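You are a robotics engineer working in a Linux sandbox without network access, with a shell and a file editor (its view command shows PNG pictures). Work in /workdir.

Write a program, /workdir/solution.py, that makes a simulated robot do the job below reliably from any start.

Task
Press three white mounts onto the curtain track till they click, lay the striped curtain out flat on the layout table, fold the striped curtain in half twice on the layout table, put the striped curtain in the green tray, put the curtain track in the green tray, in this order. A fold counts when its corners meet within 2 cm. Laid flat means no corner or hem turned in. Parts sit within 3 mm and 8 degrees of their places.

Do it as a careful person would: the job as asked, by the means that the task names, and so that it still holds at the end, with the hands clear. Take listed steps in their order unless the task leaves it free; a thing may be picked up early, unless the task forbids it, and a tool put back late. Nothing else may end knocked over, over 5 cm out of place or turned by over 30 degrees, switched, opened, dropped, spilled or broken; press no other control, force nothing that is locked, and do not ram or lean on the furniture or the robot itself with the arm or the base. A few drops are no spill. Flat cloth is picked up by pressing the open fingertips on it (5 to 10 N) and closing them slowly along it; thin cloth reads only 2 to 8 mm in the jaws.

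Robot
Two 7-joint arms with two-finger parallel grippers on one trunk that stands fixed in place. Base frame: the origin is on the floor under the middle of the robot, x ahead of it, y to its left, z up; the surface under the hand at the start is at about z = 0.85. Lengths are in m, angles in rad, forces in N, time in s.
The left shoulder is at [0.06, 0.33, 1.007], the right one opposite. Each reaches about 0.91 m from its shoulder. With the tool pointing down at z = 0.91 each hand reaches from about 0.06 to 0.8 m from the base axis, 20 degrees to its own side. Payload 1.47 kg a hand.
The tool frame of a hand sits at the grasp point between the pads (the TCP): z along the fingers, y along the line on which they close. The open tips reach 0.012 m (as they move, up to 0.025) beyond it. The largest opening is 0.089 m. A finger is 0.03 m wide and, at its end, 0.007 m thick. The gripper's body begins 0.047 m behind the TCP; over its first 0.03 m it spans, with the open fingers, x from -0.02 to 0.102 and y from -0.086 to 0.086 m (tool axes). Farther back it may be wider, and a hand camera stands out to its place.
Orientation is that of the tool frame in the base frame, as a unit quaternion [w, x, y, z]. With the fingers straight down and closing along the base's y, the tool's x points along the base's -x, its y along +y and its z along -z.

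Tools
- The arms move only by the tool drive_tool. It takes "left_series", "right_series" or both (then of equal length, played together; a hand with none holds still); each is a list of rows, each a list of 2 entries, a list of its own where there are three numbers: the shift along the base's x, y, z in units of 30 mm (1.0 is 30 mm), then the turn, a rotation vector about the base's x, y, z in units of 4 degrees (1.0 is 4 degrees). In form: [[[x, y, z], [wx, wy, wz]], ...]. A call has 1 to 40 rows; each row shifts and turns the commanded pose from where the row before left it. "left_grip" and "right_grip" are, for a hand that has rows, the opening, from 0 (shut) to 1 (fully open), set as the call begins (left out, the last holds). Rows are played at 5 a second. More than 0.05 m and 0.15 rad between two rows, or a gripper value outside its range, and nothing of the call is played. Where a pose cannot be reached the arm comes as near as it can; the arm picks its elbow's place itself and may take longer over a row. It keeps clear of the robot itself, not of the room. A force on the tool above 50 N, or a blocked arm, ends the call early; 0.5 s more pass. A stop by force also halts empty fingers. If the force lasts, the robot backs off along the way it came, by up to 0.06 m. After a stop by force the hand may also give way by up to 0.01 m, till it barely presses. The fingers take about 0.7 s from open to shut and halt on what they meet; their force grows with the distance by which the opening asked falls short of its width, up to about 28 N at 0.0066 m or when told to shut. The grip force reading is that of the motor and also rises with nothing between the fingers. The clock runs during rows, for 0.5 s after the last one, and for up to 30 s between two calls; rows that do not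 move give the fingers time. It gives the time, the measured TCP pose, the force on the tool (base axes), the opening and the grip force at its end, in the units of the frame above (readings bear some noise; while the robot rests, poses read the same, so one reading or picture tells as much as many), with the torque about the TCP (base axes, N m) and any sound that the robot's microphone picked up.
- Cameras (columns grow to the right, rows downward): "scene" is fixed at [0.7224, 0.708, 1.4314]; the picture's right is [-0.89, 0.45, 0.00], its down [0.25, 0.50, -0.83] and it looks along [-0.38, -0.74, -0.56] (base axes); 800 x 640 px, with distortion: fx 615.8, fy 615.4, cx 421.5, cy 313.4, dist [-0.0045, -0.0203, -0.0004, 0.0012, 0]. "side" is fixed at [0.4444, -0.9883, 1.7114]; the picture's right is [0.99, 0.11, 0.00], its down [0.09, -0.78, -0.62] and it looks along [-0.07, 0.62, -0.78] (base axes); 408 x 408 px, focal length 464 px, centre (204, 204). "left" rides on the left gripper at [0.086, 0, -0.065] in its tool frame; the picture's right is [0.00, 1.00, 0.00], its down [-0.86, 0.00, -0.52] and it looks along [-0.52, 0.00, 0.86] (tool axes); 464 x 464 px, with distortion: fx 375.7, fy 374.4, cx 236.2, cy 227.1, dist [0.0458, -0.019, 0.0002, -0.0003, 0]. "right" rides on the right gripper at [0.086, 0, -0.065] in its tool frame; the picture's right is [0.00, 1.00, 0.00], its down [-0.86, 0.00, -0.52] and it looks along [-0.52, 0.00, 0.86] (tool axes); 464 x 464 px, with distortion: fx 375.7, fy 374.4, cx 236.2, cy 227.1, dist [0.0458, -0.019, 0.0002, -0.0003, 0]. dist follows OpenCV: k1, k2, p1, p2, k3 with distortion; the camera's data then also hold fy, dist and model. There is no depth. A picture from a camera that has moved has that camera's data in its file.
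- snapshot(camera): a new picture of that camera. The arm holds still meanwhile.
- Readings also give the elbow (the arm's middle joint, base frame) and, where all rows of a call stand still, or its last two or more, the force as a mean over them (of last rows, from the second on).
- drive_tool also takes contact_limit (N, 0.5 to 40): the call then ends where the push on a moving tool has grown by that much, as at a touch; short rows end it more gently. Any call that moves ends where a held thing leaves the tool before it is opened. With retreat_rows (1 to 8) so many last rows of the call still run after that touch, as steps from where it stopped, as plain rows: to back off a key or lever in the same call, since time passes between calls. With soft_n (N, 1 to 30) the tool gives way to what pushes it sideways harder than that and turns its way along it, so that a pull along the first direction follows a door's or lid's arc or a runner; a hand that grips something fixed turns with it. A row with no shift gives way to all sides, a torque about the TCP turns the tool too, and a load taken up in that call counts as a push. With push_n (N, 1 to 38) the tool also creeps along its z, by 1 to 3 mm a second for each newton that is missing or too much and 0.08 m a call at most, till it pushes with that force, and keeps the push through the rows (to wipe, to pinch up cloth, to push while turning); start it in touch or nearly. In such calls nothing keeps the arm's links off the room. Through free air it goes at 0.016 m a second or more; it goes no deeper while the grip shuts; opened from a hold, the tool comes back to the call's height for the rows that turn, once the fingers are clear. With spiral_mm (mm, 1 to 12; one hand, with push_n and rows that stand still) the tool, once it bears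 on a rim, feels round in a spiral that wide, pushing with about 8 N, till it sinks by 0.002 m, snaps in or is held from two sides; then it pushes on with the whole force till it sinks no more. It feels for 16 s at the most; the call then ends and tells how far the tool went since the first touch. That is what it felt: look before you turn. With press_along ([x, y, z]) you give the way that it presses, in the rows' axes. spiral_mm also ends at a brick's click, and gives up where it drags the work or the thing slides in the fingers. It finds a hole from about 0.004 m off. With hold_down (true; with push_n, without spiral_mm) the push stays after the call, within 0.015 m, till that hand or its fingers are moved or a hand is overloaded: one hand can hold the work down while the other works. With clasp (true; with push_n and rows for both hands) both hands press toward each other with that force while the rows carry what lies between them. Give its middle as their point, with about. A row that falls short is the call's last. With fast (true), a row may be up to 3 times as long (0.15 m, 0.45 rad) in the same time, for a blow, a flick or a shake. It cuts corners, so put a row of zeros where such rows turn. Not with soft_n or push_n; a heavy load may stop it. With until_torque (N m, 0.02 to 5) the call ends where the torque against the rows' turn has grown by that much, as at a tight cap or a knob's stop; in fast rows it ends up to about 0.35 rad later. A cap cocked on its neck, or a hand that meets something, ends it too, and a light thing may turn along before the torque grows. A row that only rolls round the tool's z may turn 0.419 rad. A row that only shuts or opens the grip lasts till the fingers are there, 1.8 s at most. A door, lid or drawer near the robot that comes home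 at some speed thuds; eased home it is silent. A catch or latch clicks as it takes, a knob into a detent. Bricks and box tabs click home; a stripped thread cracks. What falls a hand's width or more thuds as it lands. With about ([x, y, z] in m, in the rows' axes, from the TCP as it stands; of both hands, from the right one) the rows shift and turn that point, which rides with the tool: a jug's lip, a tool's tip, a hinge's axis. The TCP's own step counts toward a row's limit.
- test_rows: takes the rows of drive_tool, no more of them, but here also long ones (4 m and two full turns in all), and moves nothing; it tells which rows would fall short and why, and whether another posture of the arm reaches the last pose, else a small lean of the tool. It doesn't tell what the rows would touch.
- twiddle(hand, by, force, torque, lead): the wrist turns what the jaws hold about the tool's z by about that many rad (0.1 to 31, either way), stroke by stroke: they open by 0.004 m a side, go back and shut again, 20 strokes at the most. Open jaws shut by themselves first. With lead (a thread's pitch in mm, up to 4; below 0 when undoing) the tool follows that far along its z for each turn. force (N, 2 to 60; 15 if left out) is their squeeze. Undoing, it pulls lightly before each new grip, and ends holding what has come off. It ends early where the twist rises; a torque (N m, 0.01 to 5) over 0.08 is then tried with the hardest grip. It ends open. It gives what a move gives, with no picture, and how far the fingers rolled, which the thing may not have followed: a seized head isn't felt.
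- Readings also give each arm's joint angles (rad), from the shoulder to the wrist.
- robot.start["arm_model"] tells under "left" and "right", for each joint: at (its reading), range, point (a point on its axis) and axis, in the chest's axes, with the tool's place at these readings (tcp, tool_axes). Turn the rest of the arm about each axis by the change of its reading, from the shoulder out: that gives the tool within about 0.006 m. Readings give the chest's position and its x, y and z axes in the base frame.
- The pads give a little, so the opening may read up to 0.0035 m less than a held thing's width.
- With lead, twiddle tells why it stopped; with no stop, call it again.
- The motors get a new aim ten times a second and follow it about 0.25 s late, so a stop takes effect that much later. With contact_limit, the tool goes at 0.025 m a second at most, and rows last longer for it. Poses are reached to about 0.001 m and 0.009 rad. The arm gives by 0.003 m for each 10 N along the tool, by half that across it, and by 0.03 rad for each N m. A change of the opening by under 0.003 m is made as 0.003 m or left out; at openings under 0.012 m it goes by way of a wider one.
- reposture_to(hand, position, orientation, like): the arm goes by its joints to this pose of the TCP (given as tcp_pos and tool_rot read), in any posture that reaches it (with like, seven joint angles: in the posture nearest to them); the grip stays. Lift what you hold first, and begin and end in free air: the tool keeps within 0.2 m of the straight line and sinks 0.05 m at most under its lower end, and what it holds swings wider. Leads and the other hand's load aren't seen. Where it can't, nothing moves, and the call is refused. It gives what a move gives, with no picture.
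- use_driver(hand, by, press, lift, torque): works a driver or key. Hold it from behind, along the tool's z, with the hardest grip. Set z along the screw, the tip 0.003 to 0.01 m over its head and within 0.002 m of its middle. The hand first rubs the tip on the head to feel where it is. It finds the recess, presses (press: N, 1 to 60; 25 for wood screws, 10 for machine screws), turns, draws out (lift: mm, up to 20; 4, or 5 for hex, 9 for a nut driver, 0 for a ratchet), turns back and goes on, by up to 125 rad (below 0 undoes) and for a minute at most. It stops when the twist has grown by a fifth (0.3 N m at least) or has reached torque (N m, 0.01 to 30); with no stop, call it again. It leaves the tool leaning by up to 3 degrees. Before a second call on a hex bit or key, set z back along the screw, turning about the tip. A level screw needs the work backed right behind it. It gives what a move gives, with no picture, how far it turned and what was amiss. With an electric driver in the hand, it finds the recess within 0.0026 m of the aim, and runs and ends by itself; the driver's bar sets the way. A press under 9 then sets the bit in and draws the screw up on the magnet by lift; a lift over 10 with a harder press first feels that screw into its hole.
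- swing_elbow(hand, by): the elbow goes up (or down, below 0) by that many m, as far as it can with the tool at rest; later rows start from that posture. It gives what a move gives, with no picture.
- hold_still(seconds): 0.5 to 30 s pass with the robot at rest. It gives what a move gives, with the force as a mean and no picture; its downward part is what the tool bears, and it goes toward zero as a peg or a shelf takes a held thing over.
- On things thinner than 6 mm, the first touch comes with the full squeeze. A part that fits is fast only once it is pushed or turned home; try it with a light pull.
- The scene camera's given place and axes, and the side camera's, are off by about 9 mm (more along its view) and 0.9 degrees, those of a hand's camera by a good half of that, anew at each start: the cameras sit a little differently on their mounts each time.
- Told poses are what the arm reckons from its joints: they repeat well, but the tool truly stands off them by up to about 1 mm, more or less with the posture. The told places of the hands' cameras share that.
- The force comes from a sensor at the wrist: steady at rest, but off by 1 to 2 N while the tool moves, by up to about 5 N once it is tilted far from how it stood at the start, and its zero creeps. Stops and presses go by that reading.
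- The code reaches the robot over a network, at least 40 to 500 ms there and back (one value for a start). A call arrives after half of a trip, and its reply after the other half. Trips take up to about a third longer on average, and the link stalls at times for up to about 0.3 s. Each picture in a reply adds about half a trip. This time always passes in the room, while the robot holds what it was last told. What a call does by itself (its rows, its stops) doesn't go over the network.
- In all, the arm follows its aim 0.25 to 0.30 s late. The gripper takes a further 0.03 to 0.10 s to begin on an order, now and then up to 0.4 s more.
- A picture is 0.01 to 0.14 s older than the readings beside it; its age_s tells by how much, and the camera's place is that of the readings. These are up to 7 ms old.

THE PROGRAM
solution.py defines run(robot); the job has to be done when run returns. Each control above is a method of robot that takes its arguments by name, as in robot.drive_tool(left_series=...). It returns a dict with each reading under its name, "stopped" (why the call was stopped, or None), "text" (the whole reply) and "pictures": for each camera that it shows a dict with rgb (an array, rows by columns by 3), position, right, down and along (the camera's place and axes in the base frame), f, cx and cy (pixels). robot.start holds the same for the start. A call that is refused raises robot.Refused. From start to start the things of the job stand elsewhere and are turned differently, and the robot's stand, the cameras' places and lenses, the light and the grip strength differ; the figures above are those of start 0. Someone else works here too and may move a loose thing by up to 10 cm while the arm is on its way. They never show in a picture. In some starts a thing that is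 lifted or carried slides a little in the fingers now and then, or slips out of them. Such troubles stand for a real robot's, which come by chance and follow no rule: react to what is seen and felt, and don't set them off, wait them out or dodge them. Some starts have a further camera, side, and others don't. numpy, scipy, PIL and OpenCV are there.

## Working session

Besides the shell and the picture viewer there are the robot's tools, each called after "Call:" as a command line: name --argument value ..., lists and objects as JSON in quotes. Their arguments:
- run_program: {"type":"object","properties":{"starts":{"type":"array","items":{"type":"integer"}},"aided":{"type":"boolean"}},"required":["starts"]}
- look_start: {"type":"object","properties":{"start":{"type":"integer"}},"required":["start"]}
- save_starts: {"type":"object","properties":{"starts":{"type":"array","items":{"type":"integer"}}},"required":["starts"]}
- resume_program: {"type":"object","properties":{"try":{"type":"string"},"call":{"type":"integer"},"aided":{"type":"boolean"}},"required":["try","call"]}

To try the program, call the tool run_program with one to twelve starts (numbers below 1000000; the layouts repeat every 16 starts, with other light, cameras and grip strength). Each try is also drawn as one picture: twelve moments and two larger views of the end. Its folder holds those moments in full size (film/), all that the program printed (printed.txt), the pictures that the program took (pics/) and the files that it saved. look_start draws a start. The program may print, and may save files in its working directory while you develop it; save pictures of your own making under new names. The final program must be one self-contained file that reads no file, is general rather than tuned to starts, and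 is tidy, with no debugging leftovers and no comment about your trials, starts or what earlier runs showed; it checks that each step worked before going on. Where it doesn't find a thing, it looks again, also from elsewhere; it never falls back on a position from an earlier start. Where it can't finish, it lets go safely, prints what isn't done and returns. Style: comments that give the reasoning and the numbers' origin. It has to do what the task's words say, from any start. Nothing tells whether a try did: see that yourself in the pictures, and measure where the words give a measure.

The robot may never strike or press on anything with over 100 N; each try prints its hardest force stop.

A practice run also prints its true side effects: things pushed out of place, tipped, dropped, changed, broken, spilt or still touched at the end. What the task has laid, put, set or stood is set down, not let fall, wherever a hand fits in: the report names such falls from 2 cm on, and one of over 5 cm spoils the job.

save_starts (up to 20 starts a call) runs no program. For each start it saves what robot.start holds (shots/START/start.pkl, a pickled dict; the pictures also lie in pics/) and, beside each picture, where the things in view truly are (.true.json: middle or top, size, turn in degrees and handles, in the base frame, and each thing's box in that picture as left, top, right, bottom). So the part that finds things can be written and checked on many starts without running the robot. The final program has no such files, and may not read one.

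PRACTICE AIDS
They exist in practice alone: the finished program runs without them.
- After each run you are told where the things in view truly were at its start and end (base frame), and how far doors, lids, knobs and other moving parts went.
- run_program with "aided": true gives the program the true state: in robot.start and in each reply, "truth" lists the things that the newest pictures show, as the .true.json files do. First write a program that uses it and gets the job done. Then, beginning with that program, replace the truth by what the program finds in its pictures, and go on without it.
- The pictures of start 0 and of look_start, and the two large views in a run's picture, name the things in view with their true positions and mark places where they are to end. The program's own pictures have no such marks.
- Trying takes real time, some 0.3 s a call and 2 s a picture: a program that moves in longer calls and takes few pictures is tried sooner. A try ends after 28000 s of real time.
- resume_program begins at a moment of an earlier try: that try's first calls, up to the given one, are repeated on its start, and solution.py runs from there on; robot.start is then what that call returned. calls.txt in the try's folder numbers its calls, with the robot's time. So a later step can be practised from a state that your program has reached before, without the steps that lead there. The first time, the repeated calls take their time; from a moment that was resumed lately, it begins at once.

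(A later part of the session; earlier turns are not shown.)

```bash
cd /workdir; ls; ls prog dev; wc -l prog/*.py; cat dev/build.sh; cat dev/wrap.py
```

```text
dev
mont.py
pics
prog
prog_058
prog_060
prog_063
prog_064
runs
shots
solution.py
src
start0
summ.py
tools.py
view
dev:
build.sh
cal_test.py
cl.py
counter
cv.py
cz.py
f2.py
f3.py
f4.py
f5.py
folds.py
hang.py
hang2.py
hov.py
jaw.py
last.py
lastpics.py
ls.py
mk_state.py
mock.py
off.py
pm.py
rp.py
sc.py
stages.py
t1.py
t10.py
t11.py
t12.py
t13.py
t14.py
t15.py
t16.py
t17.py
t18.py
t19.py
t2.py
t20.py
t21.py
t22.py
t23.py
t24.py
t25.py
t26.py
t27.py
t28.py
t29.py
t3.py
t30.py
t31.py
t32.py
t33.py
t34.py
t35.py
t36.py
t37.py
t38.py
t39.py
t4.py
t40.py
t41.py
t42.py
t5.py
t6.py
t7.py
t8.py
t9.py
tr.py
var1.py
var10.py
var11.py
var12.py
var13.py
var14.py
var15.py
var16.py
var17.py
var18.py
var19.py
var2.py
var20.py
var3.py
var4.py
var5.py
var6.py
var7.py
var8.py
var9.py
wrap.py
z.py

prog:
10_base.py
20_pictures.py
30_parts.py
40_cloth.py
50_arms.py
60_track.py
70_curtain.py
80_run.py
  154 prog/10_base.py
  190 prog/20_pictures.py
  253 prog/30_parts.py
  194 prog/40_cloth.py
  154 prog/50_arms.py
  388 prog/60_track.py
  426 prog/70_curtain.py
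   14 prog/80_run.py
 1773 total
#!/bin/bash
# usage: build.sh [variant file]
cd /workdir
python3 - "$1" <<'PY'
import sys, glob
s = ''.join(open(f).read() for f in sorted(glob.glob('prog/*.py')))
w = open('dev/wrap.py').read().replace('#VARIANTS', open(sys.argv[1]).read() if sys.argv[1] else '')
open('solution.py', 'w').write(s + w)
compile(s + w, 'solution.py', 'exec')
PY
python3 -m pyflakes solution.py 2>/dev/null | head


# ======================= DEV WRAPPER (not part of the final program)
import os, time, traceback, builtins, functools
_LOG = open('log.txt', 'w')
START = int(os.getcwd().split('start')[-1]) if 'start' in os.getcwd() else 0
def log(*a):
    _LOG.write(' '.join(str(x) for x in a) + '\n'); _LOG.flush()
np.set_printoptions(precision=4, suppress=True, legacy='1.25')
class _Proxy:
    def __init__(s, r): s.r = r; s.start = r.start; s.Refused = r.Refused; s.n = 0; s.clock = r.start.get('clock', 0); s.truth = r.start.get('truth')
    def __getattr__(s, name):
        def f(**kw):
            t = time.time(); r = getattr(s.r, name)(**kw); s.n += 1
            opts = {k: (round(v, 2) if isinstance(v, float) else v) for k, v in kw.items() if not k.endswith('series') and k not in ('position', 'orientation', 'like')}
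            rows = [f'{k[0]}{len(v)}' for k, v in kw.items() if k.endswith('series')]
            extra = [l[:150] for l in r['text'].split('\n') if not l.startswith(('left', 'right', 'chest', 'clock', 'taken', 'stopped'))]
            line = f'[{s.n} {name[:5]} {" ".join(rows)} {opts} t={r.get("clock", s.clock):.0f} real {time.time() - t:.0f}] {(r["stopped"] or "")[:90]} {" ".join(extra)}'
            s.clock = r.get('clock', s.clock)
            if 'left_tcp_pos' in r:
                for h in HANDS:
                    if r[h + '_tcp_pos'][2] < 0.96 or r[h + '_grip_force'] > 5 or r['stopped']:
                        line += f' | {h[0]} {r[h + "_tcp_pos"]} F{r[h + "_contact_force"]} w{r[h + "_grip_width"]} gf{r[h + "_grip_force"]}'
            log(line)
            if 'left_elbow' in r and name != 'snapshot': log('   J', *[f"{h[0]} {np.round(r[h + '_joint angles'], 1).tolist()} e{np.round(r[h + '_elbow'], 2).tolist()}" for h in HANDS])
            if r.get('truth'):
                s.truth = r['truth']
                for t in r['truth']:
                    if t['name'] == 'striped curtain': log('   T curtain', t['own_corners'], 'top', t['top_z'], 'open', t['lies_open'])
                log('   T', *[f"{t['name'][-5:]} {t['centre']} y{t.get('yaw')} t{t.get('tilt')};" for t in r['truth'] if t['name'] in ('track mount', 'curtain track')])
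            return r
        return f
def _trace(cls, *names):
    for name in names:
        def deco(fn, name=name):
            @functools.wraps(fn)
            def g(*a, **k):
                log('>', name, *[x for x in a[1:] if isinstance(x, (str, int, float, Pose, Track))]); r = fn(*a, **k)
                if isinstance(r, (bool, Track, np.ndarray, tuple)) or cls is None: log('<', name, r)
                if isinstance(r, Scene): log('< scene', r.track, 'loose', [(m.head[:2].round(4).tolist(), *([] if m.upright() else [m.axis.round(2).tolist()])) for m in r.loose], 'bare', r.bare, 'edge', r.table.edge)
                if isinstance(r, Cloth):
                    q = r.quadrangle(); log('< cloth', 'flaw %.3f' % r.flaw(), 'rag %.3f' % q[1], 'box', q[0].round(3).tolist(), 'corners', [(c.xy.round(3).tolist(), int(c.taped), int(c.clear)) for c in r.corners()])
                return r
            return g
        if cls is None: globals()[name] = deco(globals()[name])
        elif hasattr(cls, name): setattr(cls, name, deco(getattr(cls, name)))
def resumed(robot, name):
    import pickle
    errors, d = pickle.load(open(f'/workdir/runs/{name}/state.pkl', 'rb'))
    table = Table.__new__(Table); table.__dict__.update(d); table.plan = Plan.__new__(Plan); table.plan.__dict__.update(d['plan'])
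    arms = Arms(robot); arms.errors = errors; arms.clicks = 3
    if 'left_tcp_pos' not in arms.readings: arms.call('hold_still', seconds=0.5)
    return arms, table
def counter():
    n = int(open('/workdir/dev/counter').read()); open('/workdir/dev/counter', 'w').write(str(n + 1)); return n
def see(arms, text=''):
    arms.call('snapshot', camera='scene')
    for t in arms.readings.get('truth') or []:
        if t['name'] == 'striped curtain': 
            c = np.array(t['own_corners']); print(text, (c * 1000).round().astype(int).tolist(), t['top_z'], t['lies_open'], 'gaps', [int(1000 * norm(c[i] - c[j])) for i in range(4) for j in range(i) if norm(c[i] - c[j]) < 0.1]); return c
#VARIANTS
_trace(TrackWork, 'survey', 'move_track', 'take', 'fit_one', 'stand_mount', 'seat', 'press', 'press_all', 'into_tray', 'right_mount')
_trace(CurtainWork, 'look', 'pinch', 'drag', 'lay', 'fold', 'spread', 'tow', 'shake_out', 'pull_aside', 'lay_flat', 'unfold')
_trace(None, 'find_stud', 'find_held_mount', 'find_tray')
_run = run
def run(robot):
    global PROXY
    PROXY = _Proxy(robot)
    try: _run(PROXY)
    except Exception: log(traceback.format_exc()); print(traceback.format_exc()[-300:])
    log('END cpu', time.process_time())
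```

```bash
cd /workdir; cat prog/10_base.py prog/20_pictures.py
```

```text
"""Fit three mounts to a curtain track, lay out and fold a curtain, and put both in the tray.

All looking is done with the two hand cameras, which are first calibrated on the grain of the
table. Every step is a loop of look, act, look again, so whatever slips or is moved is simply
found anew. Sizes of things were measured in the pictures; those of the robot are from its data.
"""
import math
from dataclasses import dataclass, replace
from itertools import permutations, product

import cv2
import numpy as np
from scipy.optimize import least_squares
from scipy.spatial.transform import Rotation

PI = math.pi
HANDS = ('left', 'right')
SIDE = {'left': 1, 'right': -1}
OTHER = {'left': 'right', 'right': 'left'}
SHOULDER = {'left': np.array([0.06, 0.33, 1.007]), 'right': np.array([0.06, -0.33, 1.007])}
OPEN = 0.089                        # widest opening of the jaws
TIP = 0.025                         # fingertips beyond the TCP with the jaws nearly shut
FINGER = 0.03                       # width of a finger
TABLE = 0.85

MOUNT_HEIGHT, MOUNT_HEAD, MOUNT_NECK = 0.022, 0.026, 0.017
ON_SIDE = 1.27                      # tilt of a mount that rests on the rims of head and foot
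TRACK_LENGTH, TRACK_WIDTH, TRACK_TOP = 0.312, 0.018, TABLE + 0.012
STUD_PITCH, STUD_HEIGHT, STUD_WIDTH = 0.115, 0.008, 0.0055
CLOTH_LONG, CLOTH_SHORT = 0.40, 0.32    # the white tape runs along a long edge
STRIPE_PITCH = 0.0373                   # ten stripes, set evenly about the middle
TRAY_SIZE, TRAY_RIM, TRAY_FLOOR = (0.37, 0.28), TABLE + 0.035, TABLE + 0.004


class GiveUp(Exception):
    """A step could not be done, even after trying again."""


# ---------------------------------------------------------------------------------- geometry

def wrap(angle):
    return (angle + PI) % (2 * PI) - PI


def unit(angle):
    return np.array([math.cos(angle), math.sin(angle)])


def heading(v):
    return math.atan2(v[1], v[0])


def norm(v):
    return np.linalg.norm(v, axis=-1)


def normal(v):
    """The level vector turned a quarter turn to the left."""
    return np.array([-v[1], v[0]])


def grid(xs, ys):
    return [np.array([x, y]) for x in xs for y in ys]


def at_height(xy, z):
    xy = np.asarray(xy, float)[..., :2]
    return np.concatenate([xy, np.full(xy.shape[:-1] + (1,), z)], -1)


@dataclass
class Pose:
    """A tool pose. At yaw 0 the fingers point down and the camera is on the robot's side; the
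    tool is then tilted so that the fingers point along `lean`, whose length is the angle."""
    p: np.ndarray
    yaw: float
    lean: np.ndarray = (0.0, 0.0)

    def __post_init__(self):
        self.p, self.lean = np.array(self.p, float), np.array(self.lean, float)

    def axes(self):
        tilt = Rotation.from_rotvec([self.lean[1], -self.lean[0], 0])
        return (tilt * Rotation.from_rotvec([0, 0, self.yaw])).as_matrix() @ np.diag([-1., 1., -1.])

    def toward(self, other, t):
        return Pose(self.p + t * (other.p - self.p), self.yaw + t * (other.yaw - self.yaw),
                    self.lean + t * (other.lean - self.lean))

    def at(self, p):
        return replace(self, p=p)

    def z(self, z):
        return self.at(at_height(self.p, z))

    def shifted(self, xy):
        return self.at(self.p + at_height(xy, 0))

    def up(self, dz):
        return self.z(self.p[2] + dz)

    def drawn_back(self, distance):
        """Moved back along the fingers."""
        return self.at(self.p - distance * self.axes()[:, 2])


def azimuth(hand, p):
    return heading(np.asarray(p)[:2] - SHOULDER[hand][:2])


def legal(hand, pose):
    """The same pose with its yaw in the one turn that the last joint allows. That turn begins
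    at the arm's azimuth; crossing its end would swing the elbow down onto the table."""
    start = azimuth(hand, pose.p)
    return replace(pose, yaw=start + SIDE[hand] * ((SIDE[hand] * (pose.yaw - start)) % (2 * PI)))


def yaw_room(hand, pose):
    """How far the last joint is from its limit, in rad."""
    return abs(wrap(pose.yaw - azimuth(hand, pose.p)))


def reach_room(hand, pose):
    """Reach to spare, in m. By the arm model the wrist centre lies 0.247 behind the TCP and
    0.076 toward the shoulder, and gets at most 0.649 from the shoulder."""
    along = pose.axes()[:, 2]
    wrist = pose.p - 0.247 * along - SHOULDER[hand]
    outward = wrist - along * (wrist @ along)
    return 0.649 - norm(wrist - 0.076 * outward / norm(outward))


def pitched(point, yaw, pitch, depth):
    """The pose, tilted about the closing line, that has `point` that deep beyond the TCP."""
    return Pose(point, yaw, pitch * unit(yaw)).drawn_back(depth)


def tilted(pose, lean):
    """The pose given that lean about its fingertips."""
    return replace(pose.drawn_back(-TIP), lean=lean).drawn_back(TIP)


def within_reach(hand, pose):
    """The pose with its fingers pointing just so far outward that the arm gets there."""
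    for slant in np.arange(0, 0.6, 0.05):
        reaching = tilted(pose, slant * unit(azimuth(hand, pose.p)))
        if reach_room(hand, reaching) > 0.012:
            break
    return reaching


def feasible(hand, *poses):
    return all(reach_room(hand, p) > 0.008 and yaw_room(hand, p) > 0.45 for p in poses)


# ---------------------------------------------------------------------------------- pictures

class Picture:
    """A hand camera's picture, with its geometry and its colours relative to the table's wood.

    Colour is kept as log(R/G) and log(G/B): these hardly change in shadow, and taking off the
    wood's own values removes the camera's colour cast.
    """

    def __init__(self, data, tool, opening, error=np.zeros(6)):
        self.told = np.array(data['position'], float), np.array(
            [data['right'], data['down'], data['along']], float).T
        self.lens = np.array([[data['f'], 0, data['cx']],
                              [0, data.get('fy', data['f']), data['cy']], [0, 0, 1]], float)
        self.dist = np.array(data.get('dist', [0] * 5), float)
        self.tool, self.opening = tool, opening
        self.correct(error)
        rgb = cv2.GaussianBlur(np.asarray(data['rgb'], np.float32), (0, 0), 0.7) + 4
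        self.light = np.log(rgb.mean(2))
        red, yellow = np.log(rgb[..., 0] / rgb[..., 1]), np.log(rgb[..., 1] / rgb[..., 2])
        # Wood reads about (0.22, 0.35) and fills most of any view; home in on its own value.
        wood = np.array([0.22, 0.35])
        for spread in (0.2, 0.12, 0.08):
            near = (abs(red - wood[0]) < spread) & (abs(yellow - wood[1]) < 1.4 * spread)
            if near.any():
                wood = np.median(red[near]), np.median(yellow[near])
        self.red, self.yellow = red - np.float32(wood[0]), yellow - np.float32(wood[1])
        self.light -= np.median(self.light[near] if near.any() else self.light)

    def correct(self, error):
        """Apply the camera's mounting error: a shift and a turn in its own axes."""
        position, axes = self.told
        self.position = position + axes @ error[:3]
        self.axes = axes @ Rotation.from_rotvec(error[3:]).as_matrix()

    def pixel(self, points):
        q = (np.asarray(points, float) - self.position) @ self.axes
        depth = np.maximum(q[..., 2], 1e-3)
        x, y = q[..., 0] / depth, q[..., 1] / depth
        k1, k2, p1, p2, k3 = self.dist
        r2 = np.minimum(x * x + y * y, 1.5)     # the lens model only holds inside the picture
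        gain = 1 + r2 * (k1 + r2 * (k2 + r2 * k3))
        u = x * gain + 2 * p1 * x * y + p2 * (r2 + 2 * x * x)
        v = y * gain + p1 * (r2 + 2 * y * y) + 2 * p2 * x * y
        return np.stack([u, v], -1) * np.diag(self.lens)[:2] + self.lens[:2, 2]

    def point(self, pixels, z):
        """Where the rays of these pixels (n by 2) meet the level z."""
        flat = cv2.undistortPoints(np.asarray(pixels, float)[:, None], self.lens, self.dist)[:, 0]
        rays = at_height(flat, 1.0) @ self.axes.T
        return (self.position + rays * (z - self.position[2]) / rays[:, 2:])[:, :2]

    def clear(self):
        """1 where the view is not hidden by the hand's own fingers and their links."""
        mask = np.ones(self.light.shape, np.uint8)
        half, tip = self.opening / 2, TIP + 0.001 - 1.64 * self.opening ** 2
        for side in (-1, 1):
            hull = [[x, side * y, z] for x in (-0.016, 0.016) for y, z in (
                (half - 0.001, tip), (half + 0.009, tip), (half - 0.001, -0.05),
                (half + 0.018, tip - 0.03), (half + 0.045, -0.05))]
            outline = self.pixel(self.tool.p + np.array(hull) @ self.tool.axes().T)
            cv2.fillConvexPoly(mask, cv2.convexHull(outline.round().astype(np.int32)), 0)
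        return mask


class Plan:
    """Pictures redrawn from straight above on the level z, in a grid that is turned by `turn`
    about `origin`. Each cell comes from the picture that sees it most steeply."""

    def __init__(self, pictures, z, cell, origin, half_size, turn=0.0):
        self.cell, self.origin = cell, np.asarray(origin, float)[:2]
        self.frame = np.array([unit(turn), normal(unit(turn))])
        self.middle = np.round(np.broadcast_to(half_size, 2) / cell).astype(int)
        shape = tuple(2 * self.middle + 1)
        self.xy = self.place(np.stack(np.indices(shape), -1))
        self.light, self.red, self.yellow = np.zeros((3,) + shape, np.float32)
        best = np.full(shape, np.inf)
        for picture in pictures:
            uv = picture.pixel(at_height(self.xy, z)).astype(np.float32)
            warp = lambda image: cv2.remap(image, uv[..., 0], uv[..., 1], cv2.INTER_LINEAR)
            off = norm(self.xy - picture.position[:2])
            use = (warp(picture.clear().astype(np.float32)) > 0.99) & (off < best)
            best[use] = off[use]
            for name in ('light', 'red', 'yellow'):
                getattr(self, name)[use] = warp(getattr(picture, name))[use]
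        self.seen = np.isfinite(best)
        # White, grey and black read about (-0.17, -0.27): `pale` is 1 there and 0 on wood.
        self.pale = -(self.red + self.yellow) / 0.44
        self.wood = self.seen & (abs(self.red) < 0.11) & (abs(self.pale) < 0.55) \
            & (self.light > -1.1)
        self.grey = np.clip((self.pale - 0.3) / 0.4, 0, 1) * self.seen \
            * (self.pale < 2) * (self.red > -0.42) * (self.red < 0.05)

    def place(self, index):
        return self.origin + (np.asarray(index) - self.middle) * self.cell @ self.frame

    def index(self, xy):
        return (np.asarray(xy)[..., :2] - self.origin) @ self.frame.T / self.cell + self.middle

    def sample(self, image, xy):
        index = self.index(xy).astype(np.float32)
        rows = index.reshape(-1, index.shape[-2] if index.ndim > 1 else 1, 2)
        values = cv2.remap(image.astype(np.float32), rows[..., 1], rows[..., 0], cv2.INTER_LINEAR)
        return values.reshape(index.shape[:-1])

    def morph(self, mask, operation, diameter):
        size = int(round(diameter / self.cell)) | 1
        disc = cv2.getStructuringElement(cv2.MORPH_ELLIPSE, (size, size))
        return cv2.morphologyEx(mask.astype(np.uint8), operation, disc) > 0

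    def opened(self, mask, diameter):
        return self.morph(mask, cv2.MORPH_OPEN, diameter)

    def closed(self, mask, diameter):
        return self.morph(mask, cv2.MORPH_CLOSE, diameter)

    def distance(self, mask):
        """Distance from each cell to the mask, in m."""
        return cv2.distanceTransform((~mask).astype(np.uint8), cv2.DIST_L2, 5) * self.cell

    def blurred(self, image, sigma):
        return cv2.GaussianBlur(image.astype(np.float32), (0, 0), sigma / self.cell)


def peak(scores):
    """The index of the highest score, to a fraction of a cell, and that score."""
    top = np.unravel_index(scores.argmax(), scores.shape)
    index = np.array(top, float)
    for axis, i in enumerate(top):
        if 0 < i < scores.shape[axis] - 1:
            low, mid, high = (scores[top[:axis] + (i + k,) + top[axis + 1:]] for k in (-1, 0, 1))
            index[axis] += 0.5 * (low - high) / min(low - 2 * mid + high, -1e-9)
    return index, scores[top]


def largest(mask):
    count, labels, stats, _ = cv2.connectedComponentsWithStats(mask.astype(np.uint8))
    return labels == 1 + np.argmax(stats[1:, cv2.CC_STAT_AREA]) if count > 1 else mask


def match_grain(pictures, search):
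    """Spots of the table's grain seen in two pictures: (i, j, pixels in i, pixels in j)."""
    half, plans = 16, []       # patches of 33 mm hold a knot or two
    for picture in pictures:
        plan = Plan([picture], TABLE, 0.001, (0.52, 0.05), (0.33, 0.5))
        grain = plan.blurred(plan.light, 0.001) - plan.blurred(plan.light, 0.004)
        flat = plan.distance(plan.opened(~plan.wood, 0.005)) > 0.022
        plans.append((grain, flat))
    reach, matches = half + search, []
    inner = np.zeros_like(flat)
    inner[reach:-reach, reach:-reach] = True
    for i, (grain, flat) in enumerate(plans):
        for j, (other, other_flat) in enumerate(plans[:i]):
            spots = cv2.goodFeaturesToTrack(grain, 40, 0.01, 15, blockSize=7,
                                            mask=(flat & other_flat & inner).astype(np.uint8))
            pairs = []
            for col, row in [] if spots is None else spots[:, 0].astype(int):
                cut = lambda image, n: image[row - n:row + n + 1, col - n:col + n + 1]
                shift, score = peak(cv2.matchTemplate(cut(other, reach), cut(grain, half),
                                                      cv2.TM_CCOEFF_NORMED))
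                if score > 0.7 and abs(shift - search).max() < search:
                    pairs.append([[row, col], [row, col] + shift - search])
            if len(pairs) > 2:
                spots = at_height(plan.place(pairs), TABLE)
                matches.append((i, j, pictures[i].pixel(spots[:, 0]),
                                pictures[j].pixel(spots[:, 1])))
    return matches


def camera_errors(shots):
    """Mounting errors of the hand cameras that make all (hand, picture) agree about the table."""
    pictures = [picture for _, picture in shots]
    spread = np.tile([0.005] * 3 + [0.009] * 3, 2)      # as the robot's data give it

    def misfit(errors):
        for hand, picture in shots:
            picture.correct(errors.reshape(2, 6)[HANDS.index(hand)])
        gaps = [(pictures[i].point(a, TABLE) - pictures[j].point(b, TABLE)).ravel() / 0.0005
                for i, j, a, b in matches]
        return np.concatenate(gaps + [errors / spread])

    errors = np.zeros(12)
    for search in (28, 5):                              # mm: first wide, then fine
        matches = match_grain(pictures, search)
        for loss in ('soft_l1', 'cauchy'):
            errors = least_squares(misfit, errors, loss=loss, x_scale=spread).x
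        misfit(errors)
    return dict(zip(HANDS, errors.reshape(2, 6)))
```

```bash
cd /workdir; cat prog/30_parts.py prog/40_cloth.py
```

```text
# ---------------------------------------------------------------------------------- finding parts

def ring(centre, radius, count=16):
    angles = np.arange(count) * 2 * PI / count
    return centre + radius * np.stack([np.cos(angles), np.sin(angles)], -1)


def dark_dots(plan, least):
    """Centres of the small dark spots on a grey or white ground, the darkest first."""
    dots = plan.blurred(plan.light, 0.005) - plan.blurred(plan.light, 0.0015)
    dots[plan.blurred(plan.grey, 0.005) < 0.65] = 0
    tops = np.argwhere((dots > least) & (dots == cv2.dilate(dots, np.ones((7, 7))))
                       & (plan.distance(~plan.seen) > 0.004))
    found = []
    for row, col in sorted(tops, key=lambda top: -dots[tuple(top)]):
        if row > 0 and col > 0:
            found.append(plan.place(peak(dots[row - 1:row + 2, col - 1:col + 2])[0]
                                    + (row - 1, col - 1)))
    return found


def find_mounts(pictures, near, span, floor=TABLE):
    """Mounts that stand upright on `floor`: an evenly white disc with a dark dot in its middle.

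    The dashes on the curtains' tape are oblong and paler (0.5 under their ground at most, the
    dots 0.6 and more), and the paint spots on the table have no dot. A quarter of the disc may
    be hidden, as under the edge of the curtain.
    """
    plan = Plan(pictures, floor + MOUNT_HEIGHT, 0.001, near, span)
    found = []
    for dot in dark_dots(plan, 0.1):
        face = np.median(plan.sample(plan.light, ring(dot, 0.006)))
        depth = face - plan.sample(plan.light, dot)
        rim = ring(dot, 0.01)
        even = (plan.sample(plan.grey, rim) > 0.6) & (abs(plan.sample(plan.light, rim) - face) < 0.15)
        oblong = np.ptp(plan.sample(plan.light, ring(dot, 0.003))) > 0.35 * depth
        if depth > 0.5 and not oblong and even.mean() > 0.65:
            found.append(dot)
    return found


def has_mount(pictures, stud):
    """Whether a mount sits on this stud: its dot is 0.65 and more darker than all that is round
    it, a bare stud 0.5 at most. Of several views the steepest counts."""
    plan = Plan(pictures, TRACK_TOP + MOUNT_HEIGHT, 0.001, stud, 0.02)
    dots = plan.blurred(plan.light, 0.004) - plan.blurred(plan.light, 0.001)
    dot = plan.place(peak(dots * (norm(plan.xy - stud) < 0.005))[0])
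    depth = np.percentile(plan.sample(plan.light, ring(dot, 0.006)), 20) - plan.sample(plan.light, dot)
    return depth > 0.55 and plan.sample(plan.grey, ring(dot, 0.01)).mean() > 0.75


@dataclass
class Track:
    centre: np.ndarray
    angle: float

    def along(self, distance):
        return self.centre + np.multiply.outer(distance, unit(self.angle))

    def stud(self, number):
        """Studs are numbered -1, 0 and 1."""
        return self.along(number * STUD_PITCH)

    def distance(self, xy):
        """How far points are from the track's middle line."""
        along = np.clip((xy - self.centre) @ unit(self.angle), -TRACK_LENGTH / 2, TRACK_LENGTH / 2)
        return norm(xy - self.along(along))

    def outline(self):
        return self.along(np.linspace(-0.5, 0.5, 27) * TRACK_LENGTH)


def find_track(pictures, near, span):
    """The track: a grey bar with bare wood along both sides, which the curtains' tape lacks."""
    plan = Plan(pictures, TRACK_TOP, 0.003, near, span)
    offsets = (np.stack(np.indices((105, 105)), -1) - 52) * plan.cell
    best = (0, None)
    for angle in np.arange(0, PI, PI / 60):
        inside = abs(offsets @ unit(angle)) < 0.47 * TRACK_LENGTH
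        across = offsets @ normal(unit(angle))
        mean = lambda image, kernel: cv2.filter2D(image.astype(np.float32), -1, kernel / kernel.sum(),
                                                  borderType=cv2.BORDER_CONSTANT)
        sides = [mean(plan.wood, inside & (abs(across - v) < 0.003)) for v in (-0.02, 0.02)]
        index, score = peak(mean(plan.grey, inside & (abs(across) < 0.005))
                            + 0.4 * np.minimum(*sides))
        if score > best[0]:
            best = score, Track(plan.place(index), angle)
    return refine_track(pictures, best[1], 0.05) if best[0] > 0.8 else None


def refine_track(pictures, guess, slack):
    """Fit the track's long edges and the inner edges of its black end caps, starting from a
    guess that may be `slack` off lengthwise. None if it is not there; one end in view is enough."""
    track = fit_track_edges(pictures, guess, 0.45 * TRACK_LENGTH)
    if track is None:
        return None
    plan = Plan(pictures, TRACK_TOP, 0.0005, track.centre, (0.18 + slack, 0.005), track.angle)
    seen = plan.seen.all(1)
    light = np.where(seen, plan.light.mean(1), np.nan)
    spots = plan.middle[0] + np.arange(-slack, slack, plan.cell) / plan.cell
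    read = lambda u: np.interp(spots + u / plan.cell, np.arange(len(light)), light)
    cap = TRACK_LENGTH / 2 - 0.006          # the caps are 6 mm long
    step = sum(np.nan_to_num(read(end * (cap - 0.002)) - read(end * (cap + 0.002)))
               * np.nan_to_num(read(end * (cap + 0.003)) < -0.35) for end in (-1, 1))
    index, contrast = peak(step)
    return Track(track.along(index[0] * plan.cell - slack), track.angle) if contrast > 0.3 else None


def fit_track_edges(pictures, guess, half_length):
    """Shift and turn a stretch of track across its length so that its top face fits."""
    plan = Plan(pictures, TRACK_TOP, 0.0005, guess.centre, (half_length, 0.03), guess.angle)
    grey, light = plan.blurred(plan.grey, 0.0005), plan.blurred(plan.light, 0.0005)
    cells = lambda v: int(round(v / plan.cell))
    read = lambda image, v: np.roll(image, -cells(v), 1)
    edge, fit = TRACK_WIDTH / 2, 0
    for side in (-1, 1):
        inner, outer = side * (edge - 0.001), side * (edge + 0.001)
        # The side face that shows in slanted views may be grey too, but it is darker.
        fit = fit + (read(grey, inner) - read(grey, outer) + 0.5 * read(grey, side * 0.005)
                     + 0.5 * np.minimum(abs(read(light, inner) - read(light, outer)), 0.6)) \
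            * read(plan.distance(~plan.seen) > 0.002, outer)
    rows = np.flatnonzero(plan.seen[:, plan.middle[1]])[::4]
    if len(rows) < 20:
        return None
    u = (rows - rows.mean()) * plan.cell
    shifts, slopes = np.arange(-0.012, 0.012, plan.cell), np.arange(-0.1, 0.1, 0.002)
    cols = plan.middle[1] + (shifts[:, None, None] + slopes[:, None] * u) / plan.cell
    scores = fit[rows, np.clip(cols.round().astype(int), 0, fit.shape[1] - 1)].mean(-1)
    (shift, slope), score = peak(scores)
    if score < 1.2:
        return None
    slope = slopes[0] + slope * 0.002
    shift = shifts[0] + shift * plan.cell + slope * (plan.middle[0] - rows.mean()) * plan.cell
    return Track(guess.centre + shift * normal(unit(guess.angle)), guess.angle + slope)


def find_stud(picture, track, number):
    """A bare stud, from close by. Its top is the only thing on the middle line of the plain
    metal that has a sharp edge all the way round; shadows have a soft one on a side or two."""
    line = fit_track_edges([picture], Track(track.stud(number), track.angle), 0.03)
    if line is None:
        return None
    plan = Plan([picture], TRACK_TOP + STUD_HEIGHT, 0.00025, line.centre, (0.012, 0.006), line.angle)
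    fine = plan.blurred(plan.light, 0.00015) - plan.blurred(plan.light, 0.0007)
    slopes = np.stack(np.gradient(fine, plan.cell), -1) @ plan.frame
    edges = [np.max([abs(plan.sample(slopes @ way, plan.xy + radius * way))
                     for radius in np.linspace(0.0017, STUD_WIDTH / 2, 5)], 0) for way in ring(0, 1)]
    sharpness = plan.blurred(np.log(np.clip(edges, 10, 400)).mean(0), 0.0003)
    allowed = (line.distance(plan.xy) < 0.0016) & (norm(plan.xy - line.centre) < 0.008)
    index, score = peak(sharpness * allowed)
    return plan.place(index) if score > 4.3 else None       # studs score about 5, mounts 3.5


@dataclass(eq=False)
class Mount:
    """A loose mount: the middle of its head, and the way from its foot to its head."""
    head: np.ndarray
    axis: np.ndarray

    @staticmethod
    def resting(xy, tilt=0.0, direction=0.0):
        """Upright, on its side (tilt ON_SIDE, head toward `direction`) or on its head (PI)."""
        height = {0: MOUNT_HEIGHT - 0.004, ON_SIDE: 0.0136, PI: 0.004}[tilt]
        return Mount(at_height(xy, TABLE + height),
                     at_height(math.sin(tilt) * unit(direction), math.cos(tilt)))

    def upright(self):
        return self.axis[2] > 0.9

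    def on_side(self):
        return abs(self.axis[2]) < 0.9

    def grasp(self, yaw, pitch, shift=0.0):
        """A pose round the head, with the fingertips' lowest corner just above the table. A
        toppled mount is held by the very tips, to leave room for tilting them the other way."""
        room = self.head[2] - TABLE - (0.003 if self.upright() else 0.002) - FINGER / 2 * abs(math.sin(pitch))
        beyond = min(room / math.cos(pitch), 0.014 if self.upright() else 0.006)
        return pitched(self.head + at_height(shift * unit(yaw), 0), yaw, pitch, TIP - beyond)

    def discs(self):
        """The rims of the head (8 mm high) and of the neck, as points."""
        side = np.cross(self.axis, [0.6, 0.8, 0])
        rim = ring(0, 1) @ np.array([side, np.cross(self.axis, side)]) / norm(side)
        return [np.concatenate([self.head + along * self.axis + width / 2 * rim for along in ends])
                for width, ends in ((MOUNT_HEAD, (0.004, -0.004)), (MOUNT_NECK, (0, -0.018)))]


def inspect_mount(picture, near, misleading):
    """A score (1 at best) and the mount whose outline best fits the white near a spot.
    `misleading(ground, xy)` tells where other white things lie, by the points at which a line
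    of sight meets the table and the level of the track."""
    plan = Plan([picture], TRACK_TOP, 0.0005, near, 0.045)
    eye = picture.position
    ground = eye[:2] + (plan.xy - eye[:2]) * (eye[2] - TABLE) / (eye[2] - TRACK_TOP)
    white = ((2 * plan.grey - 1) * plan.seen).astype(np.float32)
    white[orange(plan) | ((white > 0) & misleading(ground, plan.xy))] = 0
    dots = dark_dots(Plan([picture], TABLE + MOUNT_HEIGHT, 0.001, near, 0.025), 0.25)
    fits = []
    for lie in [(0, 0), (PI, 0)] + [(ON_SIDE, angle) for angle in np.arange(36) * PI / 18]:
        shape = np.zeros(white.shape, np.uint8)
        for points in Mount.resting(near, *lie).discs():
            cells = plan.index(picture.point(picture.pixel(points), TRACK_TOP))[:, ::-1]
            cv2.fillConvexPoly(shape, cv2.convexHull(cells.round().astype(np.int32)), 1)
        kernel = 2.0 * shape - (plan.distance(shape > 0) < 0.004)
        scores = cv2.filter2D(white, -1, kernel / abs(kernel).sum(), borderType=cv2.BORDER_CONSTANT)
        index, score = peak(scores * (norm(plan.xy - near[:2]) < 0.02))
        fits.append((score, Mount.resting(plan.place(index), *lie)))
        if lie[0] == 0:     # a dot speaks for an upright mount, the more so where much is hidden
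            fits += [(0.26 + 0.75 * plan.sample(scores, dot), Mount.resting(dot)) for dot in dots]
    return max(fits, key=lambda fit: fit[0])


def find_held_mount(picture, below_tcp, within):
    """The dot of the mount in the jaws, in the tool's axes, taken to be that far under the TCP."""
    tool = picture.tool
    plan = Plan([picture], tool.p[2] - below_tcp, 0.0005, tool.p, 0.022)
    dots = plan.blurred(plan.light, 0.004) - plan.blurred(plan.light, 0.0012)
    dots[(plan.distance(~plan.seen) < 0.006) | (norm(plan.xy - tool.p[:2]) > within)] = 0
    index, contrast = peak(dots)
    return at_height(plan.place(index) - tool.p[:2], 0) @ tool.axes() if contrast > 0.15 else None


def green(plan):
    return plan.opened((plan.red < -0.45) & (plan.yellow > -0.1), 0.01)


@dataclass
class Tray:
    centre: np.ndarray
    angle: float        # of its long side, which points away from the robot

    def across(self, distance):
        """A point that far to the left of the middle."""
        return self.centre + distance * normal(unit(self.angle))

    def holds(self, points):
        local = (points - self.centre) @ np.array([unit(self.angle), normal(unit(self.angle))]).T
        return (abs(local) < np.array(TRAY_SIZE) / 2 - 0.006).all()


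def find_tray(pictures, near):
    """The green tray, if it is wholly in view."""
    plan = Plan(pictures, TRAY_RIM, 0.002, near, 0.36)
    cells = np.argwhere(largest(green(plan)))
    if len(cells) < 100:
        return None
    corners = plan.place(cv2.boxPoints(cv2.minAreaRect(cells.astype(np.float32))))
    long, short = sorted(np.diff(corners[:3], axis=0), key=norm, reverse=True)
    if abs(np.array([norm(long), norm(short)]) - TRAY_SIZE).max() > 0.025:
        return None
    return Tray(corners.mean(0), heading(long * np.sign(long[0])))


# ---------------------------------------------------------------------------------- seeing the curtain

FOLDED_SIZE = ([0.407, 0.326], [0.33, 0.205], [0.207, 0.168])     # outlines after 0, 1 and 2 folds


def orange(plan):
    """Body and hem of the striped curtain. Glare takes the hem's (red, yellow) down to
    (0.2, -0.07); the red swatch reads (0.6, -0.17)."""
    return plan.opened((plan.red > 0.16) & (plan.yellow > 0.4 * plan.red - 0.22), 0.003)


def line_through(points):
    middle = points.mean(0)
    direction = np.linalg.svd(points - middle, full_matrices=False)[2][0]
    return middle, direction * np.sign(direction @ (points[-1] - points[0]) + 1e-12)


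def crossing(a, b):
    """Where two lines (point, direction) meet."""
    return a[0] + a[1] * ((b[0] - a[0]) @ normal(b[1])) / (a[1] @ normal(b[1]) + 1e-12)


@dataclass
class Corner:
    """A corner of the curtain, with the directions in which its two edges leave it."""
    xy: np.ndarray
    edges: list
    number: int             # of its point on the outline
    taped: bool
    clear: bool             # square, with hem or tape on both edges; else it may be turned in


class Cloth:
    """The striped curtain from above: orange with cream stripes, a white tape along one edge
    and a dark hem along the other three. An edge that shows neither is a fold."""

    def __init__(self, pictures, near, table):
        self.plan = plan = Plan(pictures, TABLE + 0.002, 0.001, near, (0.42, 0.5))
        # Closing by 20 mm bridges the cream stripes, by 45 mm the tape as well.
        core = largest(plan.closed(orange(plan), 0.02))
        self.found = core.sum() * plan.cell ** 2 > 0.004
        if not self.found:
            return
        close_by = plan.distance(core) < 0.035
        coloured = orange(plan) & close_by
        white = (plan.pale > 0.5) & (plan.grey > 0) & (plan.light > -0.6) & close_by \
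            & (plan.closed(coloured, 0.045) | ~table.marked(plan.xy))
        self.tape = plan.opened(plan.closed(white, 0.003), 0.014)   # too wide for a stripe
        # From body to hem the hue, (G - B) / (R - B), drops by 0.09 and the light by 0.3.
        red, blue = np.exp(plan.red + 0.17), np.exp(-plan.yellow - 0.27)
        self.shade = ((1 - blue) / np.maximum(red - blue, 1e-3) / 0.09 + plan.light / 0.3) / 2
        self.coloured = coloured
        # A 3 mm strip of the body shows outside the tape, whose corners the opening has rounded.
        fringe = (plan.distance(self.tape) < 0.006) & (white | (plan.red > 0.08))
        body = largest(plan.closed(core | coloured | self.tape | fringe, 0.016))
        # Tape that lies on paint leaves a notch.
        body |= plan.closed(body, 0.09) & (plan.distance((plan.pale > 0.5) & table.marked(plan.xy)) < 0.006)
        border = max(cv2.findContours(body.astype(np.uint8), cv2.RETR_EXTERNAL,
                                      cv2.CHAIN_APPROX_NONE)[0], key=len)
        self.body = cv2.fillPoly(np.zeros(body.shape, np.uint8), [border], 1) > 0
        self.tape &= self.body
        self.centre = plan.xy[self.body].mean(0)
        self.whole = plan.distance(~plan.seen)[self.body].min() > 0.003
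        # The outline in steps of 1 mm, running anticlockwise.
        points = plan.place(border[:, 0, ::-1])
        if cv2.contourArea(points.astype(np.float32), oriented=True) < 0:
            points = points[::-1]
        run = np.cumsum(norm(points - np.roll(points, 1, 0)))
        self.outline = np.stack([np.interp(np.arange(0, run[-1], 0.001), run, c) for c in points.T], -1)
        # Where the tape lies on paint, white on white, the outline is a guess.
        self.sure = plan.sample(plan.distance(plan.opened((plan.pale > 0.5) & table.marked(plan.xy) & ~self.body, 0.008)),
                                self.outline) > 0.006
        self.sure |= plan.sample(plan.distance(plan.opened(coloured, 0.008)), self.outline) < 0.003

    def stretch(self, start, first, last):
        """Outline points from `first` to `last` mm on from the point numbered `start`."""
        return self.outline[(start + np.linspace(first, last, abs(last - first) + 1).astype(int))
                            % len(self.outline)]

    def trim(self, start, way, inward):
        """'tape' or 'hem' if the outline shows that from this point on, else None. The hem is
        14 to 21 mm wide and the tape runs from 3 to 28 mm inside the edge."""
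        def band(image, first, last, depths):
            return self.plan.sample(image, self.stretch(start, first * way, last * way)
                                    + np.array(depths)[:, None, None] * inward)

        if band(self.tape, 10, 48, [0.013]).mean() > 0.7:
            return 'tape'
        hem, body = (32, 48, [0.005, 0.007, 0.009]), (32, 62, np.arange(0.025, 0.045, 0.002))
        plain = band(self.coloured, *body) > 0.9        # between the stripes
        if band(self.coloured, *hem).mean() > 0.7 and plain.mean() > 0.15 \
                and np.median(band(self.shade, *body)[plain]) - np.median(band(self.shade, *hem)) > 0.55:
            return 'hem'
        return None

    def corners(self):
        """The sharp bends of the outline that are, or may be, corners of the curtain."""
        ahead, behind = (np.roll(self.outline, n, 0) - self.outline for n in (-30, 30))
        angle = np.arctan2(ahead[:, 0] * behind[:, 1] - ahead[:, 1] * behind[:, 0],
                           (ahead * behind).sum(1)) % (2 * PI)
        sharpest = np.min([np.roll(angle, n) for n in range(-20, 21)], 0)
        to_tape = self.plan.distance(self.tape)
        for i in np.flatnonzero((angle == sharpest) & (angle < 2.3)):
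            lines = [line_through(self.stretch(i, 5 * way, 36 * way)) for way in (1, -1)]
            xy, edges = crossing(*lines), [line[1] for line in lines]
            trims = [self.trim(i, 1, normal(edges[0])), self.trim(i, -1, -normal(edges[1]))]
            clear = norm(xy - self.outline[i]) < 0.012 and abs(edges[0] @ edges[1]) < 0.45 \
                and None not in trims and 'hem' in trims
            if not clear:
                middle = heading(ahead[i]) + angle[i] / 2
                xy, edges = self.outline[i], [unit(middle - PI / 4), unit(middle + PI / 4)]
            yield Corner(xy, edges, i, self.plan.sample(to_tape, xy) < 0.03, clear)

    def edges(self):
        """Pairs of corners with a real edge between them, and how much that is in doubt."""
        for a, b in permutations(list(self.corners()), 2):
            gap, run = norm(b.xy - a.xy), (b.number - a.number) % len(self.outline)
            if 0.14 < gap and run < 1300 * gap + 20:
                trims = [self.trim(a.number + n, 1, normal(line_through(self.stretch(a.number + n, 20, 60))[1]))
                         for n in range(-20, run - 60, 20)]
                bent = 2 - (a.edges[0] - b.edges[1]) @ (b.xy - a.xy) / gap
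                folded = trims.count(None) / len(trims)
                if bent < 1 and (folded < 0.5 or a.clear and b.clear):
                    yield a, b, bent + folded + 1.5 * (2 - a.clear - b.clear)

    def tape_ends(self):
        """Points on the visible tape 15 mm from its two ends, the right one first."""
        points = self.plan.xy[self.tape]
        if len(points) < 200:
            return None
        middle, direction = line_through(points)
        along = (points - middle) @ direction * np.sign(direction[1] + 1e-9)
        ends = [points[abs(along - limit) < 0.03] for limit in (along.min(), along.max())]
        return [end[norm(end - np.median(end, axis=0)).argmin()] for end in ends]

    def quadrangle(self):
        """The corners, anticlockwise, of four straight sides fitted to the outline, and the
        outline's largest distance from those sides."""
        outline = self.outline[self.sure]
        box = cv2.boxPoints(cv2.minAreaRect(outline.astype(np.float32))).astype(float)
        box = box[np.argsort([heading(c - box.mean(0)) for c in box])]
        for _ in range(2):
            sides = [(a, (b - a) / norm(b - a)) for a, b in zip(box, np.roll(box, -1, 0))]
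            off = np.array([abs((outline - a) @ normal(d)) for a, d in sides])
            own = [outline[off.argmin(0) == k] for k in range(4)]
            if min(map(len, own)) < 20:
                return box, np.inf
            lines = [line_through(points) for points in own]
            box = np.array([crossing(lines[k - 1], lines[k]) for k in range(4)])
        return box, off.min(0).max()

    def flaw(self, folds=0):
        """How far, in m, the outline is from that of the curtain lying flat, folded that often.
        A corner that is turned in by 2 cm leaves the outline 1 cm inside the straight sides."""
        box, ragged = self.quadrangle()
        sides = norm(np.roll(box, -1, 0) - box)
        size = np.roll(FOLDED_SIZE[folds] * 2, int(sides[1] + sides[3] > sides[0] + sides[2]))
        skew = abs(norm(box[0] - box[2]) - norm(box[1] - box[3])) / 2
        return max(abs(sides - size).max(), skew, 1.5 * ragged) if self.whole else np.inf

    def between_stripes(self, xy, long):
        """The point nearest to xy, in the direction `long`, that is midway between two stripes."""
        along = np.arange(-1.5, 1.5, 0.02) * STRIPE_PITCH
        cream = self.plan.sample(self.plan.blurred(self.plan.pale, 0.003), xy + along[:, None] * long)
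        return xy + np.angle(-cream @ np.exp(2j * PI * along / STRIPE_PITCH)) / (2 * PI) * STRIPE_PITCH * long

    def spread(self):
        """The share of the curtain's area that its outline covers."""
        return self.body.sum() * self.plan.cell ** 2 / (CLOTH_LONG * CLOTH_SHORT)


class Table:
    """What lies on the table that is no part of the job, from a view of all of it."""

    def __init__(self, pictures):
        self.plan = plan = Plan(pictures, TABLE, 0.002, (0.5, 0), (0.42, 0.8))
        curtain = plan.distance(largest(plan.closed(orange(plan), 0.02)))
        other = plan.seen & ~plan.wood & (curtain > 0.035)
        # The paint spots are flat and at most 5 cm across, so they are in nobody's way.
        things = plan.opened(other & (plan.grey < 0.1), 0.012) | plan.opened(other, 0.06)
        self.marks = plan.distance(plan.seen & (plan.pale > 0.4) & (curtain > 0.035)) < 0.004
        self.clearance = plan.distance(things)
        self.to_curtain = curtain
        wood = plan.xy[plan.opened(plan.wood, 0.02) & (abs(plan.xy[..., 1]) < 0.3)]
        self.edge = np.percentile(wood[:, 0], 0.5)      # x of the table's near edge

    def marked(self, xy):
        return self.plan.sample(self.marks, xy) > 0.5

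    def room(self, xy):
        """The least distance of these points from other things and from the table's edge."""
        return min(self.plan.sample(self.clearance, xy).min(), np.min(xy[..., 0]) - self.edge)
```

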